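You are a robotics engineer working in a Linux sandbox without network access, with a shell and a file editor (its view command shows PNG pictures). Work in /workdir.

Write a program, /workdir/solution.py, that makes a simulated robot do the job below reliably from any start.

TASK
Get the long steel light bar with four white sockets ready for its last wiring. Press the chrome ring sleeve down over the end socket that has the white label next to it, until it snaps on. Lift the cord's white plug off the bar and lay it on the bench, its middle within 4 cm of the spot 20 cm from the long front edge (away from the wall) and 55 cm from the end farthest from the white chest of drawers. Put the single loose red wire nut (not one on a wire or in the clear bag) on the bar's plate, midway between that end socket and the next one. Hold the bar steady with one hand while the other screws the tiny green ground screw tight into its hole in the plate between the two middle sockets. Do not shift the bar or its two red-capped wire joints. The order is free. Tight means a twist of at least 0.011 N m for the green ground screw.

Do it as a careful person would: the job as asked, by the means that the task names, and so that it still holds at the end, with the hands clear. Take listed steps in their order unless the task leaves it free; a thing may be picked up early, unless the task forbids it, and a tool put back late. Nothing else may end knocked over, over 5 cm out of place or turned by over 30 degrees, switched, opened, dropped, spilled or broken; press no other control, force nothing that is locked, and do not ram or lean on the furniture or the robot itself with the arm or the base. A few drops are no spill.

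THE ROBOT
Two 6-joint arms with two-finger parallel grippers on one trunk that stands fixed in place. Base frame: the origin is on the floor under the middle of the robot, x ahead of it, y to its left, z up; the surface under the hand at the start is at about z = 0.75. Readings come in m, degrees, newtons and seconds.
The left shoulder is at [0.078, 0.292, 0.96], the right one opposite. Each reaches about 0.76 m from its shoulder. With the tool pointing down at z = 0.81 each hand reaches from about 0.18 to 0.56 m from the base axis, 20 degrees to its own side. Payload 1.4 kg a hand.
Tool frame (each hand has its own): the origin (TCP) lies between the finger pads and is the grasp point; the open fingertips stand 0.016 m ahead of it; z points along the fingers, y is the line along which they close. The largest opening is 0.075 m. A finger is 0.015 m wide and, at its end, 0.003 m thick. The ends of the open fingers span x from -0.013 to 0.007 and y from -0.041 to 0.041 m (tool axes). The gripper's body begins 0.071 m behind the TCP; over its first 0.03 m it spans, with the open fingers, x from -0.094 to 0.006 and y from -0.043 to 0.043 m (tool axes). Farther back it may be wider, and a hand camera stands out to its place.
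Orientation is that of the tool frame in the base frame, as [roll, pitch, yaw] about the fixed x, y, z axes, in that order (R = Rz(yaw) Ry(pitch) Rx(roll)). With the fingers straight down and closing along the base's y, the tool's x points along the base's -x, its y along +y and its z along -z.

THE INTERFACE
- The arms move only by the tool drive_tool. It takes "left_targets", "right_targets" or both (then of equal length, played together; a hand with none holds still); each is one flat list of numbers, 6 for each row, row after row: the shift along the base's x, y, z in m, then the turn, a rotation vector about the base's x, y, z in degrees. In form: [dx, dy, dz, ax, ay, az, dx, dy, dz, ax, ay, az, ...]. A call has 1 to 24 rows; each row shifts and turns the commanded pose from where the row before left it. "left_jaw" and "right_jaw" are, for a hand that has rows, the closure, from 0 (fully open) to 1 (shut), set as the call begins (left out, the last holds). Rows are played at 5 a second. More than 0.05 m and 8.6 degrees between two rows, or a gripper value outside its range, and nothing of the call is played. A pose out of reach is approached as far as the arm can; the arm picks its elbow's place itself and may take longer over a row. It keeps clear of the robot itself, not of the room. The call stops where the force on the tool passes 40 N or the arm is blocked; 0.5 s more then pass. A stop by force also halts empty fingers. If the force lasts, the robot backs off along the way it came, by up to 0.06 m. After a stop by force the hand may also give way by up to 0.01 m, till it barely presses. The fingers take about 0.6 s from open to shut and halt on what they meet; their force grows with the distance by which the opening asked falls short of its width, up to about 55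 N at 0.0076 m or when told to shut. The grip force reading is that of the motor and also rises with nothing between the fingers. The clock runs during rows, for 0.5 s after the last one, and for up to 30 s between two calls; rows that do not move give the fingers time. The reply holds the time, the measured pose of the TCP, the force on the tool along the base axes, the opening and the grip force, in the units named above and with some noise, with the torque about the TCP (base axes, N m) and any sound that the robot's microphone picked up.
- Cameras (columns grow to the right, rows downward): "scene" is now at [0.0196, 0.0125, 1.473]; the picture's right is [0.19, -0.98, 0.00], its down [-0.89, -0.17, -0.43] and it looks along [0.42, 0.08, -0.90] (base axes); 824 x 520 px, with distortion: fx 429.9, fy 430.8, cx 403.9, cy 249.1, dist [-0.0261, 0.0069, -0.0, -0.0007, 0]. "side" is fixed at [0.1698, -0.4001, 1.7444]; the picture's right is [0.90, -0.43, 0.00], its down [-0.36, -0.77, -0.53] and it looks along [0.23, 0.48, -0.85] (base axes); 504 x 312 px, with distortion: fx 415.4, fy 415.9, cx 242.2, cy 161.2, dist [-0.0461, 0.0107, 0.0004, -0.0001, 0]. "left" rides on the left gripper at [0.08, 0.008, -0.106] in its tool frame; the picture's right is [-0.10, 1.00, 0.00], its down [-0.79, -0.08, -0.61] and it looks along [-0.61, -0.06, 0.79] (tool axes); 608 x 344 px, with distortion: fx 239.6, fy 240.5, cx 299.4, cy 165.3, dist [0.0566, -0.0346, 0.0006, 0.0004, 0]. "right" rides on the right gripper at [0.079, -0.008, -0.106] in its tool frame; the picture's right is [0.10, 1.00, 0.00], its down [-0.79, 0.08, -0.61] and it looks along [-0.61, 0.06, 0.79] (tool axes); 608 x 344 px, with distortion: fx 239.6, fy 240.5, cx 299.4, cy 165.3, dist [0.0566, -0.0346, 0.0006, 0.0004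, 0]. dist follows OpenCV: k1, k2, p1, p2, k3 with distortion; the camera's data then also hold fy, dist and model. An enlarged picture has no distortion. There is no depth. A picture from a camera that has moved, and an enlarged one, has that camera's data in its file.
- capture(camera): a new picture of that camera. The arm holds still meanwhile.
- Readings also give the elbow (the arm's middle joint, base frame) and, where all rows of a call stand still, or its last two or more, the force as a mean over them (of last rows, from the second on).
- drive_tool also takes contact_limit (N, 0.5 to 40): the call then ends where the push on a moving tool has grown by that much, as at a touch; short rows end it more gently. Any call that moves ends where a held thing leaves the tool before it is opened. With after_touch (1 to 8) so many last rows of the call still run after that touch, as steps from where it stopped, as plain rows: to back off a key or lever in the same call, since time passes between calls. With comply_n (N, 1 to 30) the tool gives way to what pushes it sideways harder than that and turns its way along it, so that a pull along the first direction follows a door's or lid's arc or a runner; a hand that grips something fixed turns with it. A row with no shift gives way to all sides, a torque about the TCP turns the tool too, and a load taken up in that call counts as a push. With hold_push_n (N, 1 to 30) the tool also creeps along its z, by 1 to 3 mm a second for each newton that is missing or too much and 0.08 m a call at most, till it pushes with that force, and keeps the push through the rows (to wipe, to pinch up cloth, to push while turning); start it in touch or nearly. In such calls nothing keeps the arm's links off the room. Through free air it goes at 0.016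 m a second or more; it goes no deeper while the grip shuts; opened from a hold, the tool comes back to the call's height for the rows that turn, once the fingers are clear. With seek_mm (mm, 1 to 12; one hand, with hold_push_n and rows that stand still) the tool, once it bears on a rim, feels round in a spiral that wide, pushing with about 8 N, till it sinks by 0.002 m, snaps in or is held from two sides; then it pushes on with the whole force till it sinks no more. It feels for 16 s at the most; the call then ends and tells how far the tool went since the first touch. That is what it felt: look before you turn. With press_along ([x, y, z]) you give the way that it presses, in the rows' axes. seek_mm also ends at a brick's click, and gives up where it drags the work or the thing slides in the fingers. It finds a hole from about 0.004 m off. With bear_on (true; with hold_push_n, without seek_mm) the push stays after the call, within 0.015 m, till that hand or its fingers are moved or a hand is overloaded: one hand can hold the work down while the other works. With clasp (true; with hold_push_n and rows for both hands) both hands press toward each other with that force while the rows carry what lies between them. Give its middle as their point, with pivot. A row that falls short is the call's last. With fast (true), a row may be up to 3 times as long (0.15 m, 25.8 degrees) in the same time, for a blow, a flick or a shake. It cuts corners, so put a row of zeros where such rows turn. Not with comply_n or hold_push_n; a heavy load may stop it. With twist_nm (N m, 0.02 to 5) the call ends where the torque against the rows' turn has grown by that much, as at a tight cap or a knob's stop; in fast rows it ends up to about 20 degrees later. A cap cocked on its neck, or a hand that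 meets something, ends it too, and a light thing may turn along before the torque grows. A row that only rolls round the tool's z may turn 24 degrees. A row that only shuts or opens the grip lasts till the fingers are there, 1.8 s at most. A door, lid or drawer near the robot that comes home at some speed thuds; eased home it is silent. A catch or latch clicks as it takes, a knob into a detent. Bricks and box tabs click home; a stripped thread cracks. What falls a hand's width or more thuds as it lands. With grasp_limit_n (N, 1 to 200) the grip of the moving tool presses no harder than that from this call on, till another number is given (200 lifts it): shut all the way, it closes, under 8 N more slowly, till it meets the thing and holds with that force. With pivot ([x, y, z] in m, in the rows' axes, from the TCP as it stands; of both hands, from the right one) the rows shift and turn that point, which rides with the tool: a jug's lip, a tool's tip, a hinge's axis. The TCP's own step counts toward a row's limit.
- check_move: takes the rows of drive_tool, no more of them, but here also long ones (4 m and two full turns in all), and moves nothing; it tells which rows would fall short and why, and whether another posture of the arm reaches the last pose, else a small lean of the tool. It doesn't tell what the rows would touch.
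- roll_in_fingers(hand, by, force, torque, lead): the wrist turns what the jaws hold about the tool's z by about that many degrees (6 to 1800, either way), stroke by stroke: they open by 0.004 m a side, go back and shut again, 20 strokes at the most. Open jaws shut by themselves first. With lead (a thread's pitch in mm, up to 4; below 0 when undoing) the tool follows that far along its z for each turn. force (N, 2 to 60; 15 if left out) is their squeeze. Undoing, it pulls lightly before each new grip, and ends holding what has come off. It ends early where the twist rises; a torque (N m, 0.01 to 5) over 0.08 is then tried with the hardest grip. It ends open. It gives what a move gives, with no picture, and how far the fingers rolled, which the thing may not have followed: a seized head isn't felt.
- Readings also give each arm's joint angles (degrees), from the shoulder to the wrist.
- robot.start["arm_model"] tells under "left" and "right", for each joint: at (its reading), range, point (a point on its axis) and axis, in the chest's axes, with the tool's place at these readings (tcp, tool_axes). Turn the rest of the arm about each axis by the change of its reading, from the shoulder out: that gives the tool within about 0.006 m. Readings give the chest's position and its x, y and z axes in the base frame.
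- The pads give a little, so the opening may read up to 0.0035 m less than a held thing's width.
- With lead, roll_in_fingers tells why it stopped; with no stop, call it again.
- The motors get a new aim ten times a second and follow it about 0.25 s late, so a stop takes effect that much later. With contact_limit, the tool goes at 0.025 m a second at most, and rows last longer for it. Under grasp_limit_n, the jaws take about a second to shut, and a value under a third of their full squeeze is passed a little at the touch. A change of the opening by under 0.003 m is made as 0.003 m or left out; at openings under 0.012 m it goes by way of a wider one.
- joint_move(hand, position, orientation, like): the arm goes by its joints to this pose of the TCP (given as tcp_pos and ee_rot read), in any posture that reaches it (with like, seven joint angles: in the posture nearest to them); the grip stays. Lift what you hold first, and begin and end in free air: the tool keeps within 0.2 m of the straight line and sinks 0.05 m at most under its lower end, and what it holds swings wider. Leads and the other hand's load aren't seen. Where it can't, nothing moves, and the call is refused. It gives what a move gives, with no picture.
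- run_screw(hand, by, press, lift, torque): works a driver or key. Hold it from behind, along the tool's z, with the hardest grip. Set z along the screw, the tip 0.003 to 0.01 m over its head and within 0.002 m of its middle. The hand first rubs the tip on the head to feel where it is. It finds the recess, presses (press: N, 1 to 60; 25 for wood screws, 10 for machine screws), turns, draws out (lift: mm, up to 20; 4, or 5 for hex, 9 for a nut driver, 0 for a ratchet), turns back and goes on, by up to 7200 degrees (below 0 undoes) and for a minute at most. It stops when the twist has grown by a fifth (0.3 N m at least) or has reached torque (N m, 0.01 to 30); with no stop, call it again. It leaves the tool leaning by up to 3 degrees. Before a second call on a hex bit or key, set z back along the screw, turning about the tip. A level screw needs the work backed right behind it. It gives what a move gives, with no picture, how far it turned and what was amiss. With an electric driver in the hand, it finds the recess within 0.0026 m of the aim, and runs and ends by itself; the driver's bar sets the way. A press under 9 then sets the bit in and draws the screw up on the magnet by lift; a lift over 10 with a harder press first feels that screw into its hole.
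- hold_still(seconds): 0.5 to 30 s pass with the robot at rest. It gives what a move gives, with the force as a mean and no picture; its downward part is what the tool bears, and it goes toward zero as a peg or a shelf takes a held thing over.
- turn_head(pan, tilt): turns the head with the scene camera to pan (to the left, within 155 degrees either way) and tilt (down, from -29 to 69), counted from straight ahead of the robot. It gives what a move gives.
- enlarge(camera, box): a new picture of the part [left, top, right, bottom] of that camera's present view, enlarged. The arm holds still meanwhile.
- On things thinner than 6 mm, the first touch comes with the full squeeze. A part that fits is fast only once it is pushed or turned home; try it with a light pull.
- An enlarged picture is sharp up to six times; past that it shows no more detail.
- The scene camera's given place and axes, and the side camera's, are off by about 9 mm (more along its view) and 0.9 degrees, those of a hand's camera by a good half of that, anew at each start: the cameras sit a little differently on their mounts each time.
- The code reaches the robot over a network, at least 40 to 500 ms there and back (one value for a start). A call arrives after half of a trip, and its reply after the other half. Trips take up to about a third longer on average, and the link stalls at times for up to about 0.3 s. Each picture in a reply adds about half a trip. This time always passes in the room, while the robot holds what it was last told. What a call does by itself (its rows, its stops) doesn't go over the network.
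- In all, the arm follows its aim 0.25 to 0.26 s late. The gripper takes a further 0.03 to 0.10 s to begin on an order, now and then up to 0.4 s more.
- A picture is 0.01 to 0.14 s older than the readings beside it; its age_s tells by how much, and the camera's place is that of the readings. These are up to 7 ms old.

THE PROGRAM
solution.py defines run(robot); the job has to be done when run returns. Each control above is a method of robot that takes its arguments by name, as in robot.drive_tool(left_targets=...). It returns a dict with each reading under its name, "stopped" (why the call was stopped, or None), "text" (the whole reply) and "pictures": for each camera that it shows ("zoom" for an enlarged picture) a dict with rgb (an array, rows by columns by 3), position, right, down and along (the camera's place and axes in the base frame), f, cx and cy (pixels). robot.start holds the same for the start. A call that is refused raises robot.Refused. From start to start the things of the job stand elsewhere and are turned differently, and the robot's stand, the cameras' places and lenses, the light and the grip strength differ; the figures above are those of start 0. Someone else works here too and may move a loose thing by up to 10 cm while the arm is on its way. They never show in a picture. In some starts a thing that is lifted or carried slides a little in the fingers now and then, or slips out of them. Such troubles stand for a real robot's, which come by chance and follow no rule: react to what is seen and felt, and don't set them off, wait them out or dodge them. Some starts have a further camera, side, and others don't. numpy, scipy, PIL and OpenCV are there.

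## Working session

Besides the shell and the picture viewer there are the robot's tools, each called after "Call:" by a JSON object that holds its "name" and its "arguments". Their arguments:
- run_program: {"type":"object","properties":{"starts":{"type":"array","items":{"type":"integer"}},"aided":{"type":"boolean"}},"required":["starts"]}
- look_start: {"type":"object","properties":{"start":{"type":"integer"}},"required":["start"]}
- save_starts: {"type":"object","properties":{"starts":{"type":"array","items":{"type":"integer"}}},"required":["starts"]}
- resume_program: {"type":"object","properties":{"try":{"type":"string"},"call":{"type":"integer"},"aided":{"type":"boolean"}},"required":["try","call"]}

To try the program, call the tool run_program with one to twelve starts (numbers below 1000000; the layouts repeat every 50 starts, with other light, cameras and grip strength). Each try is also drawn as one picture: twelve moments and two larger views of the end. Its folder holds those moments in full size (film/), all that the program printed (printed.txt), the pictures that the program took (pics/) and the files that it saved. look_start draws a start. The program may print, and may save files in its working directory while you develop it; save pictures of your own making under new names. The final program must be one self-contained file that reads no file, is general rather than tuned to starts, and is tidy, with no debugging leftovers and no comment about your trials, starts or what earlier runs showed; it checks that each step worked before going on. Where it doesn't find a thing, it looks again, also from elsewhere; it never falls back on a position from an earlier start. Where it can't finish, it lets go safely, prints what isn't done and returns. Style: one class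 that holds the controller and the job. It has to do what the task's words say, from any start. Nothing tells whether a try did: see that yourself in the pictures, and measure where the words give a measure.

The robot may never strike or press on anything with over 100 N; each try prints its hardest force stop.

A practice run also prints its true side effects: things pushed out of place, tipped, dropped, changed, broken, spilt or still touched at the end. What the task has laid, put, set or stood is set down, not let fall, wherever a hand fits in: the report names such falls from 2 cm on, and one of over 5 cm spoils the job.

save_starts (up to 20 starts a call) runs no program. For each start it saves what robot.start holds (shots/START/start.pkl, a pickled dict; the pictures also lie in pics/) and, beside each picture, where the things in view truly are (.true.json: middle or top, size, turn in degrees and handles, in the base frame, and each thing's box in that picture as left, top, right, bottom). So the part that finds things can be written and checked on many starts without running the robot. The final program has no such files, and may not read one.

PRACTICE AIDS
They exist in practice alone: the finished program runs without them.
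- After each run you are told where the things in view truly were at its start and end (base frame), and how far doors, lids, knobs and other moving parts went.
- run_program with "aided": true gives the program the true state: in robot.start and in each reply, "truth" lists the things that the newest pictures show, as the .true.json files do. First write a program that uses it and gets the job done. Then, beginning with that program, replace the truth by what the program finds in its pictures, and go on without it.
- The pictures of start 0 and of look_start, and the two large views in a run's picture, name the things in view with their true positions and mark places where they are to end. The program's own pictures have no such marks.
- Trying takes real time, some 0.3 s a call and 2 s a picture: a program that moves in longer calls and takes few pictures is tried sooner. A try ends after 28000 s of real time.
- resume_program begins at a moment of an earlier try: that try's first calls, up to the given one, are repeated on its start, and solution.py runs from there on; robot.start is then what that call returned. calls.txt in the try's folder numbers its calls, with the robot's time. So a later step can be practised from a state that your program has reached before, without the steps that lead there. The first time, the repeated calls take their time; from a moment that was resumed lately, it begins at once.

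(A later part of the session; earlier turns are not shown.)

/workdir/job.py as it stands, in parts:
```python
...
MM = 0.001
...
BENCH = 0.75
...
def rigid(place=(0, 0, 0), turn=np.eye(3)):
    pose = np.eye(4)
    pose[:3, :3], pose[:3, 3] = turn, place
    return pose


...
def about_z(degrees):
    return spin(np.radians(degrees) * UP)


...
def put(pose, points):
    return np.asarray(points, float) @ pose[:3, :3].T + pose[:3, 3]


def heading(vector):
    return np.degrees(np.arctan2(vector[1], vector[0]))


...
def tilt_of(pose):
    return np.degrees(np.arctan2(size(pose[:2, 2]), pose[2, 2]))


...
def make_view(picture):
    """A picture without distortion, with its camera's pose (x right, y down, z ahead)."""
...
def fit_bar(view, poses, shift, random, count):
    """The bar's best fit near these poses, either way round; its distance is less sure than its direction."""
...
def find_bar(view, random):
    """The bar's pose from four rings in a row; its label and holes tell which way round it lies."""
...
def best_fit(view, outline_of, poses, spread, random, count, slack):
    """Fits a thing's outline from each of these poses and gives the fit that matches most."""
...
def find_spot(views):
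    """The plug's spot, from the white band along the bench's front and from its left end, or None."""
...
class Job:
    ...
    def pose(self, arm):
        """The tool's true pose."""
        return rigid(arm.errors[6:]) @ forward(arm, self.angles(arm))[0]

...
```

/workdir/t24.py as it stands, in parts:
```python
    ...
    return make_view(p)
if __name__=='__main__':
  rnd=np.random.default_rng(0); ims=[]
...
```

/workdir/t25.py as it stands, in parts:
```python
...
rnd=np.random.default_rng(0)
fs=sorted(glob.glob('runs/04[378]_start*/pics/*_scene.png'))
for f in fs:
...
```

Call:
{"name": "run_program", "arguments": {"starts": [3802,3903,4004,4143,4249,4306,4411,4517,4644,4723,4829,4938]}}

```text
start 3802: the program ran to its end; ended at 913 s after 500 calls; force stops 0; side effects: none; picture: runs/073_start3802/film.png
truly, at the start (base frame, m): fourth lampholder middle [0.529, -0.197, 0.767], turned to 0.0 degrees (shut -2.0, open 2.0); extension cord plug middle [0.506, -0.088, 0.76], turned -121.0 degrees; bench top top [0.46, -0.16, 0.75], turned -90.0 degrees; spare wire nut middle [0.344, -0.197, 0.762], turned 1.0 degrees; light bar last gap top [0.514, -0.126, 0.752], turned -84.0 degrees; vanity light bar middle [0.507, 0.019, 0.76], turned -84.0 degrees; wire nut middle [0.428, 0.018, 0.757], turned -127.0 degrees; wire nut middle [0.418, -0.006, 0.757], turned -152.0 degrees; second lampholder middle [0.499, 0.092, 0.767], turned to 0.0 degrees (shut -2.0, open 2.0); neutral cord tail middle [0.431, -0.065, 0.753]; live cord tail middle [0.447, -0.049, 0.753]; white lead middle [0.494, -0.034, 0.78]; black lead middle [0.501, -0.038, 0.784]; first lampholder middle [0.484, 0.236, 0.767], turned to 0.0 degrees (shut -2.0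, open 2.0); split cord end middle [0.438, -0.112, 0.752], turned -90.0 degrees; extension cord middle [0.442, -0.112, 0.754]
truly, at the end (base frame, m): fourth lampholder middle [0.527, -0.197, 0.767], turned to 0.0 degrees (shut -2.0, open 2.0); extension cord plug middle [0.305, 0.146, 0.758], turned 143.0 degrees; bench top top [0.46, -0.16, 0.75], turned -90.0 degrees; spare wire nut middle [0.515, -0.126, 0.764], turned -1.0 degrees; light bar last gap top [0.512, -0.125, 0.752], turned -84.0 degrees; vanity light bar middle [0.505, 0.02, 0.76], turned -84.0 degrees; globe bulb middle [0.473, 0.401, 0.791], turned -92.0 degrees; blister pack lid middle [0.509, 0.371, 0.812], turned -2.0 degrees; globe bulb middle [0.509, 0.341, 0.791], turned 88.0 degrees; bulb blister pack middle [0.509, 0.371, 0.771], turned -2.0 degrees; first lampholder middle [0.483, 0.236, 0.767], turned to 0.0 degrees (shut -2.0, open 2.0); outlet tester middle [0.578, -0.491, 0.763], turned -107.0 degrees; chrome socket sleeve middle [0.527, -0.197, 0.783], turned -77.0 degrees; battery cap middle [0.574, -0.577, 0.759], turned 99.0 degrees; desk lamp swivel middle [0.676, 0.452, 1.062], turned to 0.0 degrees (shut -60.0, open 60.0); split cord end middle [0.438, -0.112, 0.752], turned -90.0 degrees
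truly, parts that move: fourth lampholder turns from -2 (shut) to 2 (open) degrees: 0 at the start, 0 to 0 on the way, 0 at the end; second lampholder turns from -2 (shut) to 2 (open) degrees: 0 at the start, 0 to 0 on the way, 0 at the end; first lampholder turns from -2 (shut) to 2 (open) degrees: 0 at the start, 0 to 0 on the way, 0 at the end; desk lamp swivel turns from -60 (shut) to 60 (open) degrees: 0 at the start, 0 to 0 on the way, 0 at the end; desk lamp arm turns from 0 (shut) to 40 (open) degrees: -0 at the start, -0 to -0 on the way, -0 at the end; reset button slides from 0 (shut) to 3 (open) mm: -0 at the start, -0 to -0 on the way, -0 at the end; test button slides from 0 (shut) to 3 (open) mm: -0 at the start, -0 to -0 on the way, -0 at the end; third lampholder turns from -2 (shut) to 2 (open) degrees: 0 at the start, 0 to 0 on the way, 0 at the end

start 3903: the program ran to its end; ended at 1009 s after 528 calls; force stops 0; side effects: none; picture: runs/073_start3903/film.png
truly, at the start (base frame, m): fourth lampholder middle [0.529, -0.147, 0.767], turned to 0.0 degrees (shut -2.0, open 2.0); extension cord plug middle [0.506, -0.038, 0.76], turned -121.0 degrees; bench top top [0.46, -0.11, 0.75], turned -90.0 degrees; spare wire nut middle [0.358, -0.112, 0.762], turned 26.0 degrees; light bar last gap top [0.514, -0.076, 0.752], turned -84.0 degrees; vanity light bar middle [0.507, 0.069, 0.76], turned -84.0 degrees; wire nut middle [0.428, 0.068, 0.757], turned -127.0 degrees; second lampholder middle [0.499, 0.142, 0.767], turned to 0.0 degrees (shut -2.0, open 2.0); wire nut middle [0.418, 0.044, 0.757], turned -152.0 degrees; plug-in lampholder middle [0.49, -0.645, 0.803], turned -90.0 degrees; first lampholder middle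 [0.485, 0.286, 0.767], turned to 0.0 degrees (shut -2.0, open 2.0); white lead middle [0.494, 0.016, 0.78]; black lead middle [0.501, 0.012, 0.784]; reset button middle [0.48, -0.684, 0.792], slid to -0.0 (shut 0.0, open 0.003); live cord tail middle [0.447, 0.001, 0.753]; neutral cord tail middle [0.431, -0.015, 0.753]
truly, at the end (base frame, m): fourth lampholder middle [0.526, -0.147, 0.767], turned to -0.0 degrees (shut -2.0, open 2.0); extension cord plug middle [0.305, 0.19, 0.758], turned 150.0 degrees; bench top top [0.46, -0.11, 0.75], turned -90.0 degrees; spare wire nut middle [0.52, -0.075, 0.764], turned 19.0 degrees; light bar last gap top [0.511, -0.075, 0.752], turned -84.0 degrees; vanity light bar middle [0.505, 0.07, 0.76], turned -84.0 degrees; globe bulb middle [0.473, 0.451, 0.791], turned -92.0 degrees; blister pack lid middle [0.509, 0.421, 0.812], turned -2.0 degrees; globe bulb middle [0.509, 0.391, 0.791], turned 88.0 degrees; bulb blister pack middle [0.509, 0.421, 0.771], turned -2.0 degrees; first lampholder middle [0.483, 0.286, 0.767], turned to 0.0 degrees (shut -2.0, open 2.0); plug-in lampholder middle [0.49, -0.645, 0.803], turned -90.0 degrees; outlet tester middle [0.578, -0.441, 0.763], turned -107.0 degrees; battery cap middle [0.574, -0.527, 0.759], turned 99.0 degrees; desk lamp arm middle [0.655, 0.374, 1.119], turned to -0.0 degrees (shut 0.0, open 40.0); voltage pen middle [0.585, -0.6, 0.759], turned 99.0 degrees
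truly, parts that move: fourth lampholder turns from -2 (shut) to 2 (open) degrees: 0 at the start, 0 to 0 on the way, -0 at the end; second lampholder turns from -2 (shut) to 2 (open) degrees: 0 at the start, 0 to 0 on the way, 0 at the end; first lampholder turns from -2 (shut) to 2 (open) degrees: 0 at the start, 0 to 0 on the way, 0 at the end; reset button slides from 0 (shut) to 3 (open) mm: -0 at the start, -0 to -0 on the way, -0 at the end; power block switch turns from -12 (shut) to 12 (open) degrees: -12 at the start, -12 to -12 on the way, -12 at the end; third lampholder turns from -2 (shut) to 2 (open) degrees: 0 at the start, 0 to 0 on the way, 0 at the end; desk lamp arm turns from 0 (shut) to 40 (open) degrees: -0 at the start, -0 to -0 on the way, -0 at the end

start 4004: the program ran to its end; ended at 1097 s after 530 calls; force stops 0; side effects: none; picture: runs/073_start4004/film.png
truly, at the start (base frame, m): fourth lampholder middle [0.579, -0.147, 0.767], turned to 0.0 degrees (shut -2.0, open 2.0); extension cord plug middle [0.556, -0.038, 0.76], turned -121.0 degrees; bench top top [0.51, -0.11, 0.75], turned -90.0 degrees; spare wire nut middle [0.403, -0.124, 0.762], turned 21.0 degrees; light bar last gap top [0.564, -0.076, 0.752], turned -84.0 degrees; vanity light bar middle [0.557, 0.069, 0.76], turned -84.0 degrees; plug-in lampholder middle [0.54, -0.645, 0.803], turned -90.0 degrees; wire nut middle [0.468, 0.044, 0.757], turned -152.0 degrees; wire nut middle [0.478, 0.068, 0.757], turned -127.0 degrees; neutral cord tail middle [0.481, -0.015, 0.753]; live cord tail middle [0.497, 0.001, 0.753]; second lampholder middle [0.549, 0.142, 0.767], turned to 0.0 degrees (shut -2.0, open 2.0); white lead middle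 [0.544, 0.016, 0.78]; power block switch middle [0.54, -0.742, 0.794], turned to -12.0 degrees (shut -12.0, open 12.0); black lead middle [0.551, 0.012, 0.784]; battery cap middle [0.624, -0.527, 0.759], turned 99.0 degrees
truly, at the end (base frame, m): fourth lampholder middle [0.58, -0.147, 0.767], turned to 0.0 degrees (shut -2.0, open 2.0); extension cord plug middle [0.357, 0.2, 0.758], turned 147.0 degrees; bench top top [0.51, -0.11, 0.75], turned -90.0 degrees; spare wire nut middle [0.57, -0.076, 0.764], turned 17.0 degrees; light bar last gap top [0.564, -0.075, 0.752], turned -84.0 degrees; vanity light bar middle [0.557, 0.07, 0.76], turned -84.0 degrees; globe bulb middle [0.523, 0.451, 0.791], turned -92.0 degrees; blister pack lid middle [0.559, 0.421, 0.812], turned -2.0 degrees; globe bulb middle [0.559, 0.391, 0.791], turned 88.0 degrees; bulb blister pack middle [0.559, 0.421, 0.771], turned -2.0 degrees; first lampholder middle [0.535, 0.286, 0.767], turned to 0.0 degrees (shut -2.0, open 2.0); plug-in lampholder middle [0.54, -0.645, 0.803], turned -90.0 degrees; outlet tester middle [0.628, -0.441, 0.763], turned -107.0 degrees; battery cap middle [0.624, -0.527, 0.759], turned 99.0 degrees; voltage pen middle [0.635, -0.6, 0.759], turned 99.0 degrees; desk lamp arm middle [0.705, 0.374, 1.119], turned to -0.0 degrees (shut 0.0, open 40.0)
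truly, parts that move: fourth lampholder turns from -2 (shut) to 2 (open) degrees: 0 at the start, 0 to 0 on the way, 0 at the end; second lampholder turns from -2 (shut) to 2 (open) degrees: 0 at the start, 0 to 0 on the way, 0 at the end; power block switch turns from -12 (shut) to 12 (open) degrees: -12 at the start, -12 to -12 on the way, -12 at the end; first lampholder turns from -2 (shut) to 2 (open) degrees: 0 at the start, 0 to 0 on the way, 0 at the end; third lampholder turns from -2 (shut) to 2 (open) degrees: 0 at the start, 0 to 0 on the way, 0 at the end; desk lamp arm turns from 0 (shut) to 40 (open) degrees: -0 at the start, -0 to -0 on the way, -0 at the end

start 4143: the program ran to its end; ended at 966 s after 515 calls; force stops 0; side effects: none; picture: runs/073_start4143/film.png
truly, at the start (base frame, m): fourth lampholder middle [0.529, -0.197, 0.767], turned to 0.0 degrees (shut -2.0, open 2.0); extension cord plug middle [0.506, -0.088, 0.76], turned -121.0 degrees; bench top top [0.46, -0.16, 0.75], turned -90.0 degrees; spare wire nut middle [0.351, -0.139, 0.762], turned -5.0 degrees; light bar last gap top [0.514, -0.126, 0.752], turned -84.0 degrees; vanity light bar middle [0.507, 0.019, 0.76], turned -84.0 degrees; wire nut middle [0.428, 0.018, 0.757], turned -127.0 degrees; wire nut middle [0.418, -0.006, 0.757], turned -152.0 degrees; second lampholder middle [0.499, 0.092, 0.767], turned to 0.0 degrees (shut -2.0, open 2.0); neutral cord tail middle [0.431, -0.065, 0.753]; live cord tail middle [0.447, -0.049, 0.753]; white lead middle [0.494, -0.034, 0.78]; black lead middle [0.501, -0.038, 0.784]; split cord end middle [0.438, -0.112, 0.752], turned -90.0 degrees; extension cord middle [0.442, -0.112, 0.754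]; third lampholder middle [0.514, -0.053, 0.767], turned to 0.0 degrees (shut -2.0, open 2.0)
truly, at the end (base frame, m): fourth lampholder middle [0.528, -0.197, 0.767], turned to 0.0 degrees (shut -2.0, open 2.0); extension cord plug middle [0.303, 0.148, 0.758], turned 142.0 degrees; bench top top [0.46, -0.16, 0.75], turned -90.0 degrees; spare wire nut middle [0.52, -0.125, 0.764], turned -13.0 degrees; light bar last gap top [0.513, -0.125, 0.752], turned -84.0 degrees; vanity light bar middle [0.507, 0.02, 0.76], turned -84.0 degrees; globe bulb middle [0.473, 0.401, 0.791], turned -92.0 degrees; blister pack lid middle [0.509, 0.371, 0.812], turned -2.0 degrees; globe bulb middle [0.509, 0.341, 0.791], turned 88.0 degrees; bulb blister pack middle [0.509, 0.371, 0.771], turned -2.0 degrees; first lampholder middle [0.486, 0.236, 0.767], turned to 0.0 degrees (shut -2.0, open 2.0); outlet tester middle [0.578, -0.491, 0.763], turned -107.0 degrees; battery cap middle [0.574, -0.577, 0.759], turned 99.0 degrees; desk lamp swivel middle [0.676, 0.452, 1.062], turned to 0.0 degrees (shut -60.0, open 60.0); desk lamp arm middle [0.655, 0.324, 1.119], turned to -0.0 degrees (shut 0.0, open 40.0); chrome socket sleeve middle [0.528, -0.197, 0.783], turned -77.0 degrees
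truly, parts that move: fourth lampholder turns from -2 (shut) to 2 (open) degrees: 0 at the start, 0 to 0 on the way, 0 at the end; second lampholder turns from -2 (shut) to 2 (open) degrees: 0 at the start, 0 to 0 on the way, 0 at the end; third lampholder turns from -2 (shut) to 2 (open) degrees: 0 at the start, 0 to 0 on the way, 0 at the end; first lampholder turns from -2 (shut) to 2 (open) degrees: 0 at the start, 0 to 0 on the way, 0 at the end; desk lamp swivel turns from -60 (shut) to 60 (open) degrees: 0 at the start, 0 to 0 on the way, 0 at the end; desk lamp arm turns from 0 (shut) to 40 (open) degrees: -0 at the start, -0 to -0 on the way, -0 at the end; reset button slides from 0 (shut) to 3 (open) mm: -0 at the start, -0 to -0 on the way, -0 at the end; test button slides from 0 (shut) to 3 (open) mm: -0 at the start, -0 to -0 on the way, -0 at the end

start 4249: the program ran to its end; ended at 1197 s after 540 calls; force stops 0; side effects: none; picture: runs/073_start4249/film.png
truly, at the start (base frame, m): fourth lampholder middle [0.529, -0.197, 0.767], turned to 0.0 degrees (shut -2.0, open 2.0); extension cord plug middle [0.506, -0.088, 0.76], turned -121.0 degrees; bench top top [0.46, -0.16, 0.75], turned -90.0 degrees; spare wire nut middle [0.309, -0.172, 0.762], turned -15.0 degrees; light bar last gap top [0.514, -0.126, 0.752], turned -84.0 degrees; vanity light bar middle [0.507, 0.019, 0.76], turned -84.0 degrees; split cord end middle [0.438, -0.112, 0.752], turned -90.0 degrees; extension cord middle [0.442, -0.112, 0.754]; neutral cord tail middle [0.431, -0.065, 0.753]; wire nut middle [0.428, 0.018, 0.757], turned -127.0 degrees; wire nut middle [0.418, -0.006, 0.757], turned -152.0 degrees; live cord tail middle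 [0.447, -0.049, 0.753]; white wire splice middle [0.423, -0.015, 0.757], turned -152.0 degrees; black wire splice middle [0.437, 0.012, 0.757], turned -127.0 degrees; black lead middle [0.501, -0.038, 0.784]; white lead middle [0.494, -0.034, 0.78]
truly, at the end (base frame, m): fourth lampholder middle [0.529, -0.197, 0.767], turned to 0.0 degrees (shut -2.0, open 2.0); extension cord plug middle [0.305, 0.159, 0.758], turned 142.0 degrees; bench top top [0.46, -0.16, 0.75], turned -90.0 degrees; spare wire nut middle [0.521, -0.127, 0.764], turned -19.0 degrees; light bar last gap top [0.514, -0.126, 0.752], turned -84.0 degrees; vanity light bar middle [0.508, 0.019, 0.76], turned -84.0 degrees; globe bulb middle [0.473, 0.401, 0.791], turned -92.0 degrees; blister pack lid middle [0.509, 0.371, 0.812], turned -2.0 degrees; globe bulb middle [0.509, 0.341, 0.791], turned 88.0 degrees; bulb blister pack middle [0.509, 0.371, 0.771], turned -2.0 degrees; first lampholder middle [0.486, 0.235, 0.767], turned to 0.0 degrees (shut -2.0, open 2.0); outlet tester middle [0.578, -0.491, 0.763], turned -107.0 degrees; desk lamp swivel middle [0.676, 0.452, 1.062], turned to 1.2 degrees (shut -60.0, open 60.0); battery cap middle [0.574, -0.577, 0.759], turned 99.0 degrees; chrome socket sleeve middle [0.529, -0.197, 0.783], turned -78.0 degrees; desk lamp arm middle [0.658, 0.324, 1.119], turned to -0.0 degrees (shut 0.0, open 40.0)
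truly, parts that move: fourth lampholder turns from -2 (shut) to 2 (open) degrees: 0 at the start, 0 to 0 on the way, 0 at the end; first lampholder turns from -2 (shut) to 2 (open) degrees: 0 at the start, 0 to 0 on the way, 0 at the end; desk lamp swivel turns from -60 (shut) to 60 (open) degrees: 0 at the start, 0 to 1.2 on the way, 1.2 at the end; second lampholder turns from -2 (shut) to 2 (open) degrees: 0 at the start, 0 to 0 on the way, 0 at the end; third lampholder turns from -2 (shut) to 2 (open) degrees: 0 at the start, 0 to 0 on the way, -0 at the end; desk lamp arm turns from 0 (shut) to 40 (open) degrees: -0 at the start, -0 to -0 on the way, -0 at the end

start 4306: the program ran to its end; ended at 1166 s after 572 calls; force stops 0; side effects: none; picture: runs/073_start4306/film.png
truly, at the start (base frame, m): fourth lampholder middle [0.579, -0.097, 0.767], turned to 0.0 degrees (shut -2.0, open 2.0); extension cord plug middle [0.556, 0.012, 0.76], turned -121.0 degrees; bench top top [0.51, -0.06, 0.75], turned -90.0 degrees; spare wire nut middle [0.375, -0.027, 0.762], turned 57.0 degrees; light bar last gap top [0.564, -0.026, 0.752], turned -84.0 degrees; vanity light bar middle [0.557, 0.119, 0.76], turned -84.0 degrees; wire nut middle [0.478, 0.118, 0.757], turned -127.0 degrees; wire nut middle [0.468, 0.094, 0.757], turned -152.0 degrees; second lampholder middle [0.549, 0.192, 0.767], turned to 0.0 degrees (shut -2.0, open 2.0); neutral cord tail middle [0.481, 0.035, 0.753]; live cord tail middle [0.497, 0.051, 0.753]; white lead middle [0.544, 0.066, 0.78]; black lead middle [0.551, 0.062, 0.784]; first lampholder middle [0.535, 0.336, 0.767], turned to 0.0 degrees (shut -2.0, open 2.0); split cord end middle [0.488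, -0.012, 0.752], turned -90.0 degrees; extension cord middle [0.492, -0.012, 0.754]
truly, at the end (base frame, m): fourth lampholder middle [0.58, -0.099, 0.767], turned to -0.0 degrees (shut -2.0, open 2.0); extension cord plug middle [0.333, 0.276, 0.758], turned 152.0 degrees; bench top top [0.51, -0.06, 0.75], turned -90.0 degrees; spare wire nut middle [0.574, -0.027, 0.764], turned 48.0 degrees; light bar last gap top [0.565, -0.027, 0.752], turned -85.0 degrees; vanity light bar middle [0.559, 0.118, 0.76], turned -85.0 degrees; globe bulb middle [0.523, 0.501, 0.791], turned -92.0 degrees; blister pack lid middle [0.559, 0.471, 0.812], turned -2.0 degrees; globe bulb middle [0.559, 0.441, 0.791], turned 88.0 degrees; bulb blister pack middle [0.559, 0.471, 0.771], turned -2.0 degrees; first lampholder middle [0.539, 0.334, 0.767], turned to -0.0 degrees (shut -2.0, open 2.0); plug-in lampholder middle [0.54, -0.595, 0.803], turned -90.0 degrees; reset button middle [0.53, -0.634, 0.792], slid to -0.0 (shut 0.0, open 0.003); battery cap middle [0.624, -0.477, 0.759], turned 99.0 degrees; power block switch middle [0.54, -0.692, 0.794], turned to -12.0 degrees (shut -12.0, open 12.0); outlet tester middle [0.628, -0.391, 0.763], turned -107.0 degrees
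truly, parts that move: fourth lampholder turns from -2 (shut) to 2 (open) degrees: 0 at the start, 0 to 0 on the way, -0 at the end; second lampholder turns from -2 (shut) to 2 (open) degrees: 0 at the start, 0 to 0 on the way, -0 at the end; first lampholder turns from -2 (shut) to 2 (open) degrees: 0 at the start, 0 to 0 on the way, -0 at the end; reset button slides from 0 (shut) to 3 (open) mm: -0 at the start, -0 to -0 on the way, -0 at the end; power block switch turns from -12 (shut) to 12 (open) degrees: -12 at the start, -12 to -12 on the way, -12 at the end; third lampholder turns from -2 (shut) to 2 (open) degrees: 0 at the start, 0 to 0 on the way, -0 at the end

start 4411: the program ran to its end; ended at 1102 s after 527 calls; force stops 0; side effects: none; picture: runs/073_start4411/film.png
truly, at the start (base frame, m): fourth lampholder middle [0.529, -0.097, 0.767], turned to 0.0 degrees (shut -2.0, open 2.0); extension cord plug middle [0.506, 0.012, 0.76], turned -121.0 degrees; bench top top [0.46, -0.06, 0.75], turned -90.0 degrees; spare wire nut middle [0.343, -0.113, 0.762], turned -61.0 degrees; light bar last gap top [0.514, -0.026, 0.752], turned -84.0 degrees; vanity light bar middle [0.507, 0.119, 0.76], turned -84.0 degrees; wire nut middle [0.428, 0.118, 0.757], turned -127.0 degrees; wire nut middle [0.418, 0.094, 0.757], turned -152.0 degrees; second lampholder middle [0.499, 0.192, 0.767], turned to 0.0 degrees (shut -2.0, open 2.0); white lead middle [0.494, 0.066, 0.78]; black lead middle [0.501, 0.062, 0.784]; first lampholder middle [0.485, 0.336, 0.767], turned to 0.0 degrees (shut -2.0, open 2.0); live cord tail middle [0.447, 0.051, 0.753]; neutral cord tail middle [0.431, 0.035, 0.753]; split cord end middle [0.438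, -0.012, 0.752], turned -90.0 degrees; extension cord middle [0.442, -0.012, 0.754]
truly, at the end (base frame, m): fourth lampholder middle [0.529, -0.097, 0.767], turned to -0.0 degrees (shut -2.0, open 2.0); extension cord plug middle [0.303, 0.25, 0.758], turned 149.0 degrees; bench top top [0.46, -0.06, 0.75], turned -90.0 degrees; spare wire nut middle [0.523, -0.025, 0.764], turned -64.0 degrees; light bar last gap top [0.514, -0.025, 0.752], turned -84.0 degrees; vanity light bar middle [0.507, 0.12, 0.76], turned -84.0 degrees; globe bulb middle [0.473, 0.501, 0.791], turned -92.0 degrees; blister pack lid middle [0.509, 0.471, 0.812], turned -2.0 degrees; globe bulb middle [0.509, 0.441, 0.791], turned 88.0 degrees; bulb blister pack middle [0.509, 0.471, 0.771], turned -2.0 degrees; first lampholder middle [0.485, 0.336, 0.767], turned to -0.0 degrees (shut -2.0, open 2.0); plug-in lampholder middle [0.49, -0.595, 0.803], turned -90.0 degrees; battery cap middle [0.574, -0.477, 0.759], turned 99.0 degrees; outlet tester middle [0.578, -0.391, 0.763], turned -107.0 degrees; voltage pen middle [0.585, -0.55, 0.759], turned 99.0 degrees; desk lamp arm middle [0.655, 0.424, 1.119], turned to -0.0 degrees (shut 0.0, open 40.0)
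truly, parts that move: fourth lampholder turns from -2 (shut) to 2 (open) degrees: 0 at the start, 0 to 0 on the way, -0 at the end; second lampholder turns from -2 (shut) to 2 (open) degrees: 0 at the start, 0 to 0 on the way, -0 at the end; first lampholder turns from -2 (shut) to 2 (open) degrees: 0 at the start, 0 to 0 on the way, -0 at the end; reset button slides from 0 (shut) to 3 (open) mm: -0 at the start, -0 to -0 on the way, -0 at the end; power block switch turns from -12 (shut) to 12 (open) degrees: -12 at the start, -12 to -12 on the way, -12 at the end; third lampholder turns from -2 (shut) to 2 (open) degrees: 0 at the start, 0 to 0 on the way, -0 at the end; desk lamp arm turns from 0 (shut) to 40 (open) degrees: -0 at the start, -0 to -0 on the way, -0 at the end

start 4517: the program ran to its end; ended at 1108 s after 504 calls; force stops 0; side effects: none; picture: runs/073_start4517/film.png
truly, at the start (base frame, m): fourth lampholder middle [0.529, -0.197, 0.767], turned to 0.0 degrees (shut -2.0, open 2.0); extension cord plug middle [0.506, -0.088, 0.76], turned -121.0 degrees; bench top top [0.46, -0.16, 0.75], turned -90.0 degrees; spare wire nut middle [0.341, -0.15, 0.762], turned 168.0 degrees; light bar last gap top [0.514, -0.126, 0.752], turned -84.0 degrees; vanity light bar middle [0.507, 0.019, 0.76], turned -84.0 degrees; wire nut middle [0.428, 0.018, 0.757], turned -127.0 degrees; wire nut middle [0.418, -0.006, 0.757], turned -152.0 degrees; black wire splice middle [0.437, 0.012, 0.757], turned -127.0 degrees; white wire splice middle [0.423, -0.015, 0.757], turned -152.0 degrees; second lampholder middle [0.499, 0.092, 0.767], turned to 0.0 degrees (shut -2.0, open 2.0); plug-in lampholder middle [0.49, -0.695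, 0.803], turned -90.0 degrees; live cord tail middle [0.447, -0.049, 0.753]; first lampholder middle [0.484, 0.236, 0.767], turned to 0.0 degrees (shut -2.0, open 2.0); white lead middle [0.494, -0.034, 0.78]; neutral cord tail middle [0.431, -0.065, 0.753]
truly, at the end (base frame, m): fourth lampholder middle [0.527, -0.197, 0.767], turned to 0.0 degrees (shut -2.0, open 2.0); extension cord plug middle [0.306, 0.152, 0.758], turned 142.0 degrees; bench top top [0.46, -0.16, 0.75], turned -90.0 degrees; spare wire nut middle [0.519, -0.126, 0.764], turned 164.0 degrees; light bar last gap top [0.512, -0.125, 0.752], turned -84.0 degrees; vanity light bar middle [0.506, 0.02, 0.76], turned -84.0 degrees; globe bulb middle [0.473, 0.401, 0.791], turned -92.0 degrees; blister pack lid middle [0.509, 0.371, 0.812], turned -2.0 degrees; globe bulb middle [0.509, 0.341, 0.791], turned 88.0 degrees; bulb blister pack middle [0.509, 0.371, 0.771], turned -2.0 degrees; first lampholder middle [0.485, 0.236, 0.767], turned to 0.0 degrees (shut -2.0, open 2.0); outlet tester middle [0.578, -0.491, 0.763], turned -107.0 degrees; plug-in lampholder middle [0.49, -0.695, 0.803], turned -90.0 degrees; battery cap middle [0.574, -0.577, 0.759], turned 99.0 degrees; desk lamp swivel middle [0.676, 0.452, 1.062], turned to 0.3 degrees (shut -60.0, open 60.0); chrome socket sleeve middle [0.527, -0.197, 0.783], turned -77.0 degrees
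truly, parts that move: fourth lampholder turns from -2 (shut) to 2 (open) degrees: 0 at the start, 0 to 0 on the way, 0 at the end; second lampholder turns from -2 (shut) to 2 (open) degrees: 0 at the start, 0 to 0 on the way, 0 at the end; first lampholder turns from -2 (shut) to 2 (open) degrees: 0 at the start, 0 to 0 on the way, 0 at the end; power block switch turns from -12 (shut) to 12 (open) degrees: -12 at the start, -12 to -12 on the way, -12 at the end; desk lamp swivel turns from -60 (shut) to 60 (open) degrees: 0 at the start, 0 to 0.3 on the way, 0.3 at the end; third lampholder turns from -2 (shut) to 2 (open) degrees: 0 at the start, 0 to 0 on the way, 0 at the end

start 4644: the program ran to its end; ended at 1009 s after 558 calls; force stops 0; side effects: none; picture: runs/073_start4644/film.png
truly, at the start (base frame, m): fourth lampholder middle [0.529, -0.197, 0.767], turned to 0.0 degrees (shut -2.0, open 2.0); extension cord plug middle [0.506, -0.088, 0.76], turned -121.0 degrees; bench top top [0.46, -0.16, 0.75], turned -90.0 degrees; spare wire nut middle [0.35, -0.142, 0.762], turned 99.0 degrees; light bar last gap top [0.514, -0.126, 0.752], turned -84.0 degrees; vanity light bar middle [0.507, 0.019, 0.76], turned -84.0 degrees; wire nut middle [0.428, 0.018, 0.757], turned -127.0 degrees; wire nut middle [0.418, -0.006, 0.757], turned -152.0 degrees; white wire splice middle [0.423, -0.015, 0.757], turned -152.0 degrees; second lampholder middle [0.499, 0.092, 0.767], turned to 0.0 degrees (shut -2.0, open 2.0); live cord tail middle [0.447, -0.049, 0.753]; neutral cord tail middle [0.431, -0.065, 0.753]; white lead middle [0.494, -0.034, 0.78]; split cord end middle [0.438, -0.112, 0.752], turned -90.0 degrees; extension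 cord middle [0.442, -0.112, 0.754]; black lead middle [0.501, -0.038, 0.784]
truly, at the end (base frame, m): fourth lampholder middle [0.528, -0.197, 0.767], turned to 0.0 degrees (shut -2.0, open 2.0); extension cord plug middle [0.306, 0.15, 0.758], turned 143.0 degrees; bench top top [0.46, -0.16, 0.75], turned -90.0 degrees; spare wire nut middle [0.519, -0.127, 0.764], turned 86.0 degrees; light bar last gap top [0.513, -0.126, 0.752], turned -84.0 degrees; vanity light bar middle [0.507, 0.019, 0.76], turned -84.0 degrees; globe bulb middle [0.473, 0.401, 0.791], turned -92.0 degrees; blister pack lid middle [0.509, 0.371, 0.812], turned -2.0 degrees; globe bulb middle [0.509, 0.341, 0.791], turned 88.0 degrees; bulb blister pack middle [0.509, 0.371, 0.771], turned -2.0 degrees; first lampholder middle [0.485, 0.236, 0.767], turned to 0.0 degrees (shut -2.0, open 2.0); outlet tester middle [0.578, -0.491, 0.763], turned -107.0 degrees; battery cap middle [0.574, -0.577, 0.759], turned 99.0 degrees; desk lamp swivel middle [0.676, 0.452, 1.062], turned to 0.3 degrees (shut -60.0, open 60.0); chrome socket sleeve middle [0.528, -0.197, 0.783], turned -78.0 degrees; desk lamp arm middle [0.656, 0.324, 1.119], turned to -0.1 degrees (shut 0.0, open 40.0)
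truly, parts that move: fourth lampholder turns from -2 (shut) to 2 (open) degrees: 0 at the start, 0 to 0 on the way, 0 at the end; second lampholder turns from -2 (shut) to 2 (open) degrees: 0 at the start, 0 to 0 on the way, 0 at the end; first lampholder turns from -2 (shut) to 2 (open) degrees: 0 at the start, 0 to 0 on the way, 0 at the end; desk lamp swivel turns from -60 (shut) to 60 (open) degrees: 0 at the start, 0 to 0.3 on the way, 0.3 at the end; desk lamp arm turns from 0 (shut) to 40 (open) degrees: -0 at the start, -0.1 to -0 on the way, -0.1 at the end; voltage pen button slides from 0 (shut) to 2 (open) mm: -0 at the start, -0 to -0 on the way, -0 at the end; third lampholder turns from -2 (shut) to 2 (open) degrees: 0 at the start, 0 to 0 on the way, 0 at the end

start 4723: the program ran to its end; ended at 1050 s after 564 calls; force stops 0; side effects: none; picture: runs/073_start4723/film.png
truly, at the start (base frame, m): fourth lampholder middle [0.579, -0.097, 0.767], turned to 0.0 degrees (shut -2.0, open 2.0); extension cord plug middle [0.556, 0.012, 0.76], turned -121.0 degrees; bench top top [0.51, -0.06, 0.75], turned -90.0 degrees; spare wire nut middle [0.418, -0.044, 0.762], turned 67.0 degrees; light bar last gap top [0.564, -0.026, 0.752], turned -84.0 degrees; vanity light bar middle [0.557, 0.119, 0.76], turned -84.0 degrees; wire nut middle [0.478, 0.118, 0.757], turned -127.0 degrees; wire nut middle [0.468, 0.094, 0.757], turned -152.0 degrees; neutral cord tail middle [0.481, 0.035, 0.753]; live cord tail middle [0.497, 0.051, 0.753]; second lampholder middle [0.549, 0.192, 0.767], turned to 0.0 degrees (shut -2.0, open 2.0); white lead middle [0.544, 0.066, 0.78]; black lead middle [0.551, 0.062, 0.784]; split cord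 end middle [0.488, -0.012, 0.752], turned -90.0 degrees; extension cord middle [0.492, -0.012, 0.754]; third lampholder middle [0.564, 0.047, 0.767], turned to 0.0 degrees (shut -2.0, open 2.0)
truly, at the end (base frame, m): fourth lampholder middle [0.579, -0.098, 0.767], turned to -0.0 degrees (shut -2.0, open 2.0); extension cord plug middle [0.35, 0.244, 0.758], turned 162.0 degrees; bench top top [0.51, -0.06, 0.75], turned -90.0 degrees; spare wire nut middle [0.573, -0.024, 0.764], turned 60.0 degrees; light bar last gap top [0.564, -0.026, 0.752], turned -85.0 degrees; vanity light bar middle [0.558, 0.119, 0.76], turned -85.0 degrees; globe bulb middle [0.523, 0.501, 0.791], turned -92.0 degrees; blister pack lid middle [0.559, 0.471, 0.812], turned -2.0 degrees; globe bulb middle [0.559, 0.441, 0.791], turned 88.0 degrees; bulb blister pack middle [0.559, 0.471, 0.771], turned -2.0 degrees; first lampholder middle [0.538, 0.335, 0.767], turned to -0.0 degrees (shut -2.0, open 2.0); plug-in lampholder middle [0.54, -0.595, 0.803], turned -90.0 degrees; reset button middle [0.53, -0.634, 0.792], slid to -0.0 (shut 0.0, open 0.003); test button middle [0.55, -0.634, 0.792], slid to -0.0 (shut 0.0, open 0.003); power block switch middle [0.54, -0.692, 0.794], turned to -12.0 degrees (shut -12.0, open 12.0); battery cap middle [0.624, -0.477, 0.759], turned 99.0 degrees
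truly, parts that move: fourth lampholder turns from -2 (shut) to 2 (open) degrees: 0 at the start, 0 to 0 on the way, -0 at the end; second lampholder turns from -2 (shut) to 2 (open) degrees: 0 at the start, 0 to 0 on the way, -0 at the end; third lampholder turns from -2 (shut) to 2 (open) degrees: 0 at the start, 0 to 0 on the way, -0 at the end; first lampholder turns from -2 (shut) to 2 (open) degrees: 0 at the start, 0 to 0 on the way, -0 at the end; power block switch turns from -12 (shut) to 12 (open) degrees: -12 at the start, -12 to -12 on the way, -12 at the end; reset button slides from 0 (shut) to 3 (open) mm: -0 at the start, -0 to -0 on the way, -0 at the end; test button slides from 0 (shut) to 3 (open) mm: -0 at the start, -0 to -0 on the way, -0 at the end

start 4829: the program ran to its end; ended at 1077 s after 567 calls; force stops 0; side effects: none; picture: runs/073_start4829/film.png
truly, at the start (base frame, m): fourth lampholder middle [0.529, -0.147, 0.767], turned to 0.0 degrees (shut -2.0, open 2.0); extension cord plug middle [0.506, -0.038, 0.76], turned -121.0 degrees; bench top top [0.46, -0.11, 0.75], turned -90.0 degrees; spare wire nut middle [0.349, -0.078, 0.762], turned 110.0 degrees; light bar last gap top [0.514, -0.076, 0.752], turned -84.0 degrees; vanity light bar middle [0.507, 0.069, 0.76], turned -84.0 degrees; split cord end middle [0.438, -0.062, 0.752], turned -90.0 degrees; extension cord middle [0.442, -0.062, 0.754]; wire nut middle [0.418, 0.044, 0.757], turned -152.0 degrees; wire nut middle [0.428, 0.068, 0.757], turned -127.0 degrees; white wire splice middle [0.423, 0.035, 0.757], turned -152.0 degrees; neutral cord tail middle [0.431, -0.015, 0.753]; live cord tail middle [0.447, 0.001, 0.753];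 white lead middle [0.494, 0.016, 0.78]; black lead middle [0.501, 0.012, 0.784]; second lampholder middle [0.499, 0.142, 0.767], turned to 0.0 degrees (shut -2.0, open 2.0)
truly, at the end (base frame, m): fourth lampholder middle [0.53, -0.147, 0.767], turned to -0.0 degrees (shut -2.0, open 2.0); extension cord plug middle [0.304, 0.197, 0.758], turned 146.0 degrees; bench top top [0.46, -0.11, 0.75], turned -90.0 degrees; spare wire nut middle [0.521, -0.075, 0.764], turned 92.0 degrees; light bar last gap top [0.515, -0.076, 0.752], turned -85.0 degrees; vanity light bar middle [0.51, 0.069, 0.76], turned -85.0 degrees; globe bulb middle [0.473, 0.451, 0.791], turned -92.0 degrees; blister pack lid middle [0.509, 0.421, 0.812], turned -2.0 degrees; globe bulb middle [0.509, 0.391, 0.791], turned 88.0 degrees; bulb blister pack middle [0.509, 0.421, 0.771], turned -2.0 degrees; first lampholder middle [0.49, 0.286, 0.767], turned to 0.0 degrees (shut -2.0, open 2.0); plug-in lampholder middle [0.49, -0.645, 0.803], turned -90.0 degrees; outlet tester middle [0.578, -0.441, 0.763], turned -107.0 degrees; battery cap middle [0.574, -0.527, 0.759], turned 99.0 degrees; voltage pen middle [0.585, -0.6, 0.759], turned 99.0 degrees; desk lamp arm middle [0.655, 0.374, 1.119], turned to -0.0 degrees (shut 0.0, open 40.0)
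truly, parts that move: fourth lampholder turns from -2 (shut) to 2 (open) degrees: 0 at the start, 0 to 0 on the way, -0 at the end; second lampholder turns from -2 (shut) to 2 (open) degrees: 0 at the start, 0 to 0 on the way, 0 at the end; first lampholder turns from -2 (shut) to 2 (open) degrees: 0 at the start, 0 to 0 on the way, 0 at the end; reset button slides from 0 (shut) to 3 (open) mm: -0 at the start, -0 to -0 on the way, -0 at the end; third lampholder turns from -2 (shut) to 2 (open) degrees: 0 at the start, 0 to 0 on the way, 0 at the end; desk lamp arm turns from 0 (shut) to 40 (open) degrees: -0 at the start, -0 to -0 on the way, -0 at the end

start 4938: the program ran to its end; ended at 1055 s after 580 calls; force stops 0; side effects: none; picture: runs/073_start4938/film.png
truly, at the start (base frame, m): fourth lampholder middle [0.529, -0.197, 0.767], turned to 0.0 degrees (shut -2.0, open 2.0); extension cord plug middle [0.506, -0.088, 0.76], turned -121.0 degrees; bench top top [0.46, -0.16, 0.75], turned -90.0 degrees; spare wire nut middle [0.373, -0.157, 0.762], turned 80.0 degrees; light bar last gap top [0.514, -0.126, 0.752], turned -84.0 degrees; vanity light bar middle [0.507, 0.019, 0.76], turned -84.0 degrees; wire nut middle [0.418, -0.006, 0.757], turned -152.0 degrees; wire nut middle [0.428, 0.018, 0.757], turned -127.0 degrees; neutral cord tail middle [0.431, -0.065, 0.753]; live cord tail middle [0.447, -0.049, 0.753]; second lampholder middle [0.499, 0.092, 0.767], turned to 0.0 degrees (shut -2.0, open 2.0); white lead middle [0.494, -0.034, 0.78]; black lead middle [0.501, -0.038, 0.784]; split cord end middle [0.438, -0.112, 0.752], turned -90.0 degrees; extension cord middle [0.442, -0.112, 0.754]; third lampholder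 middle [0.514, -0.053, 0.767], turned to 0.0 degrees (shut -2.0, open 2.0)
truly, at the end (base frame, m): fourth lampholder middle [0.528, -0.197, 0.767], turned to 0.0 degrees (shut -2.0, open 2.0); extension cord plug middle [0.304, 0.152, 0.758], turned 141.0 degrees; bench top top [0.46, -0.16, 0.75], turned -90.0 degrees; spare wire nut middle [0.519, -0.126, 0.764], turned 87.0 degrees; light bar last gap top [0.513, -0.126, 0.752], turned -84.0 degrees; vanity light bar middle [0.506, 0.019, 0.76], turned -84.0 degrees; globe bulb middle [0.473, 0.401, 0.791], turned -92.0 degrees; blister pack lid middle [0.509, 0.371, 0.812], turned -2.0 degrees; globe bulb middle [0.509, 0.341, 0.791], turned 88.0 degrees; bulb blister pack middle [0.509, 0.371, 0.771], turned -2.0 degrees; first lampholder middle [0.484, 0.236, 0.767], turned to 0.0 degrees (shut -2.0, open 2.0); outlet tester middle [0.578, -0.491, 0.763], turned -107.0 degrees; desk lamp swivel middle [0.676, 0.452, 1.062], turned to 0.0 degrees (shut -60.0, open 60.0); battery cap middle [0.574, -0.577, 0.759], turned 99.0 degrees; desk lamp arm middle [0.655, 0.324, 1.119], turned to -0.0 degrees (shut 0.0, open 40.0); chrome socket sleeve middle [0.528, -0.197, 0.783], turned -78.0 degrees
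truly, parts that move: fourth lampholder turns from -2 (shut) to 2 (open) degrees: 0 at the start, 0 to 0 on the way, 0 at the end; second lampholder turns from -2 (shut) to 2 (open) degrees: 0 at the start, 0 to 0 on the way, 0 at the end; third lampholder turns from -2 (shut) to 2 (open) degrees: 0 at the start, 0 to 0 on the way, 0 at the end; first lampholder turns from -2 (shut) to 2 (open) degrees: 0 at the start, 0 to 0 on the way, 0 at the end; desk lamp swivel turns from -60 (shut) to 60 (open) degrees: 0 at the start, 0 to 0 on the way, 0 at the end; reset button slides from 0 (shut) to 3 (open) mm: -0 at the start, -0 to -0 on the way, -0 at the end; desk lamp arm turns from 0 (shut) to 40 (open) degrees: -0 at the start, -0 to -0 on the way, -0 at the end; test button slides from 0 (shut) to 3 (open) mm: -0 at the start, -0 to -0 on the way, -0 at the end
```

```bash
cd /workdir && cat runs/073_*/printed.txt | wc -c; ls runs/073_start4306 ; ls runs/073_start4306/pics | grep png | head -40 | tr '\n' ' '; sed -n 1,12p runs/073_start4306/calls.txt | cut -c1-200; for d in runs/073_*; do echo -n "${d:14} torque stops: "; grep -c -i "torque" $d/calls.txt | tr '\n' ' '; grep -c -i "snap" $d/calls.txt; done
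```

```text
0
calls.txt
film
film.png
pics
printed.txt
solution.py
000_left.png 000_right.png 000_scene.png 000_side.png 004_scene.png 005_zoom.png 008_scene.png 010_scene.png 014_zoom.png 015_left.png 018_zoom.png 019_zoom.png 024_left.png 025_zoom.png 030_left.png 031_zoom.png 037_left.png 038_zoom.png 059_zoom.png 064_left.png 065_zoom.png 069_left.png 070_zoom.png 083_left.png 101_zoom.png 104_zoom.png 105_right.png 109_right.png 111_right.png 125_right.png 129_zoom.png 134_left.png 135_zoom.png 138_zoom.png 141_left.png 142_zoom.png 146_left.png 147_zoom.png 150_zoom.png 162_zoom.png 1 3.6 s drive_tool
2 5.1 s turn_head
3 5.3 s capture
4 15.1 s enlarge
5 17.8 s turn_head
6 18.1 s capture
7 21.1 s turn_head
8 21.4 s capture
9 23.9 s turn_head
10 27.5 s drive_tool
11 27.8 s enlarge
12 28.5 s capture
3802 torque stops: 0 0
3903 torque stops: 0 0
4004 torque stops: 0 0
4143 torque stops: 0 0
4249 torque stops: 0 0
4306 torque stops: 0 0
4411 torque stops: 0 0
4517 torque stops: 0 0
4644 torque stops: 0 0
4723 torque stops: 0 0
4829 torque stops: 0 0
4938 torque stops: 0 0
```

View /workdir/runs/073_start4306/film.png

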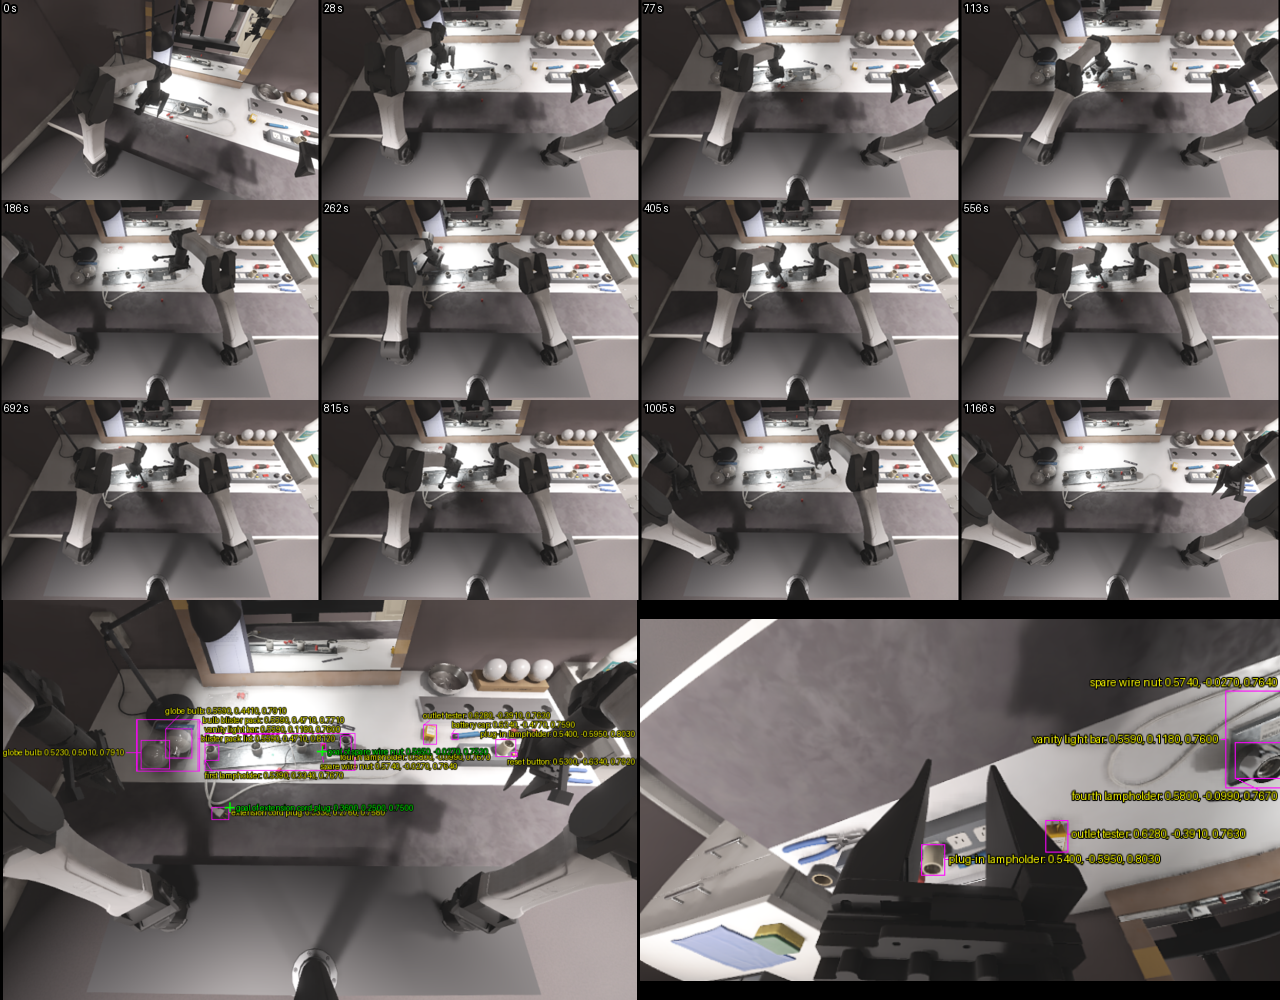

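```bash
cd /workdir && cat runs/073_start4306/pics/008_scene.json | head -c 600; echo; cat > t35.py <<'E'
import sys,json,glob
from job import *
np.set_printoptions(precision=1,suppress=True,linewidth=200,legacy='1.25')
def load(f):
    j=json.load(open(f[:-4]+'.json')); p=dict(j); p['rgb']=cv2.imread(f)[...,::-1].copy()
    if 'f' not in p: p['f']=p['fx']
    if 'dist' in p: p['dist']=np.array(p['dist'])
    return make_view(p)
TB=rigid([.50675,.0695,.75],about_z(-84.2))
import job
_l=job.strongest_line
def l2(*a):
    r=_l(*a); print('   line',round(heading(r[0]),2),round(r[1],4),round(r[2],1),end=';'); return r
job.strongest_line=l2
def spot_of(d):
    rnd=np.random.default_rng(0)
    sc=[f for f in sorted(glob.glob(d+'/pics/*_scene.png')) if '/000_' not in f]; zs=sorted(glob.glob(d+'/pics/*_zoom.png'))
    head=load(sc[0]); ov=load(zs[0]); ov.pose=head.pose
    rough=find_bar(head,rnd); best=fit_bar(ov,[rough],2.5*MM,rnd,8000)
    bar=rigid([*best.pose[:2,3],BENCH],about_z(heading(best.pose[:3,0])))
    head.pose=bar@np.linalg.inv(best.pose)@head.pose
    print(d[-9:],'bar',bar[:2,3]*1000,round(heading(bar[:3,0]),2),best.matched,'tilt',round(tilt_of(best.pose),2),'z',round((best.pose[2,3]-BENCH)*1000,1),end=' ')
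    views=[head]; spread=np.diag([12,12,8,15,15,15])*MM
    for f in sc[1:3]:
        v=load(f); b=best_fit(v,bar_outline,[bar],spread,rnd,30000,1)
        print('|',b.matched,b.twist[:3]*1000,np.degrees(b.twist[3:]),end='')
        if b.matched>120: v.pose=bar@np.linalg.inv(b.pose)@v.pose; views.append(v)
    print(); s=find_spot(views); W=TB@np.linalg.inv(bar)
    print(' spot err',(put(W,s)-[.31,.2,.75])[:2]*1000)
    return bar,views,s
if __name__=='__main__':
    for d in sys.argv[1:]: spot_of(d)
E
python3 t35.py runs/073_start4306 runs/073_start4723 runs/073_start3903 runs/073_start4249
```

```text
{"position": [0.0057, 0.0617, 1.4864], "right": [0.7661, -0.6427, 0.0], "down": [-0.5205, -0.6204, -0.5867], "along": [0.3771, 0.4495, -0.8098], "f": 347.8, "cx": 403.9, "cy": 249.1, "fy": 348.6, "dist": [-0.0261, 0.0069, -0.0, -0.0007, 0], "model": "radial", "age_s": 0.086}
start4306 bar [557.8 115.2] -84.25 376 tilt 0.42 z 2.3 | 270 [ 0.3  3.4 -0.8] [0.9 1.  0.3]| 296 [-2.1 -0.9  3.5] [ 0.7 -0.2  0.6]
   line -3.8 0.1172 23.9;   line 86.2 0.8417 31.5; spot err [-31.3  24.6]
start4723 bar [559.3 131. ] -83.76 486 tilt 1.33 z 28.3 | 333 [-10.    0.1  17.7] [ 1.   0.7 -0. ]| 237 [ 2.4 -3.5 30.5] [-0.2 -0.9  0.1]
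   line -2.8 0.12 13.2;   line 87.2 0.8504 27.2;Traceback (most recent call last):
  File "/workdir/t35.py", line 32, in <module>
    for d in sys.argv[1:]: spot_of(d)
                           ~~~~~~~^^^
  File "/workdir/t35.py", line 29, in spot_of
    print(' spot err',(put(W,s)-[.31,.2,.75])[:2]*1000)
                       ~~~^^^^^
  File "/workdir/job.py", line 83, in put
    return np.asarray(points, float) @ pose[:3, :3].T + pose[:3, 3]
           ~~~~~~~~~~~~~~~~~~~~~~~~~~^~~~~~~~~~~~~~~~
ValueError: matmul: Input operand 0 does not have enough dimensions (has 0, gufunc core with signature (n?,k),(k,m?)->(n?,m?) requires 1)
```

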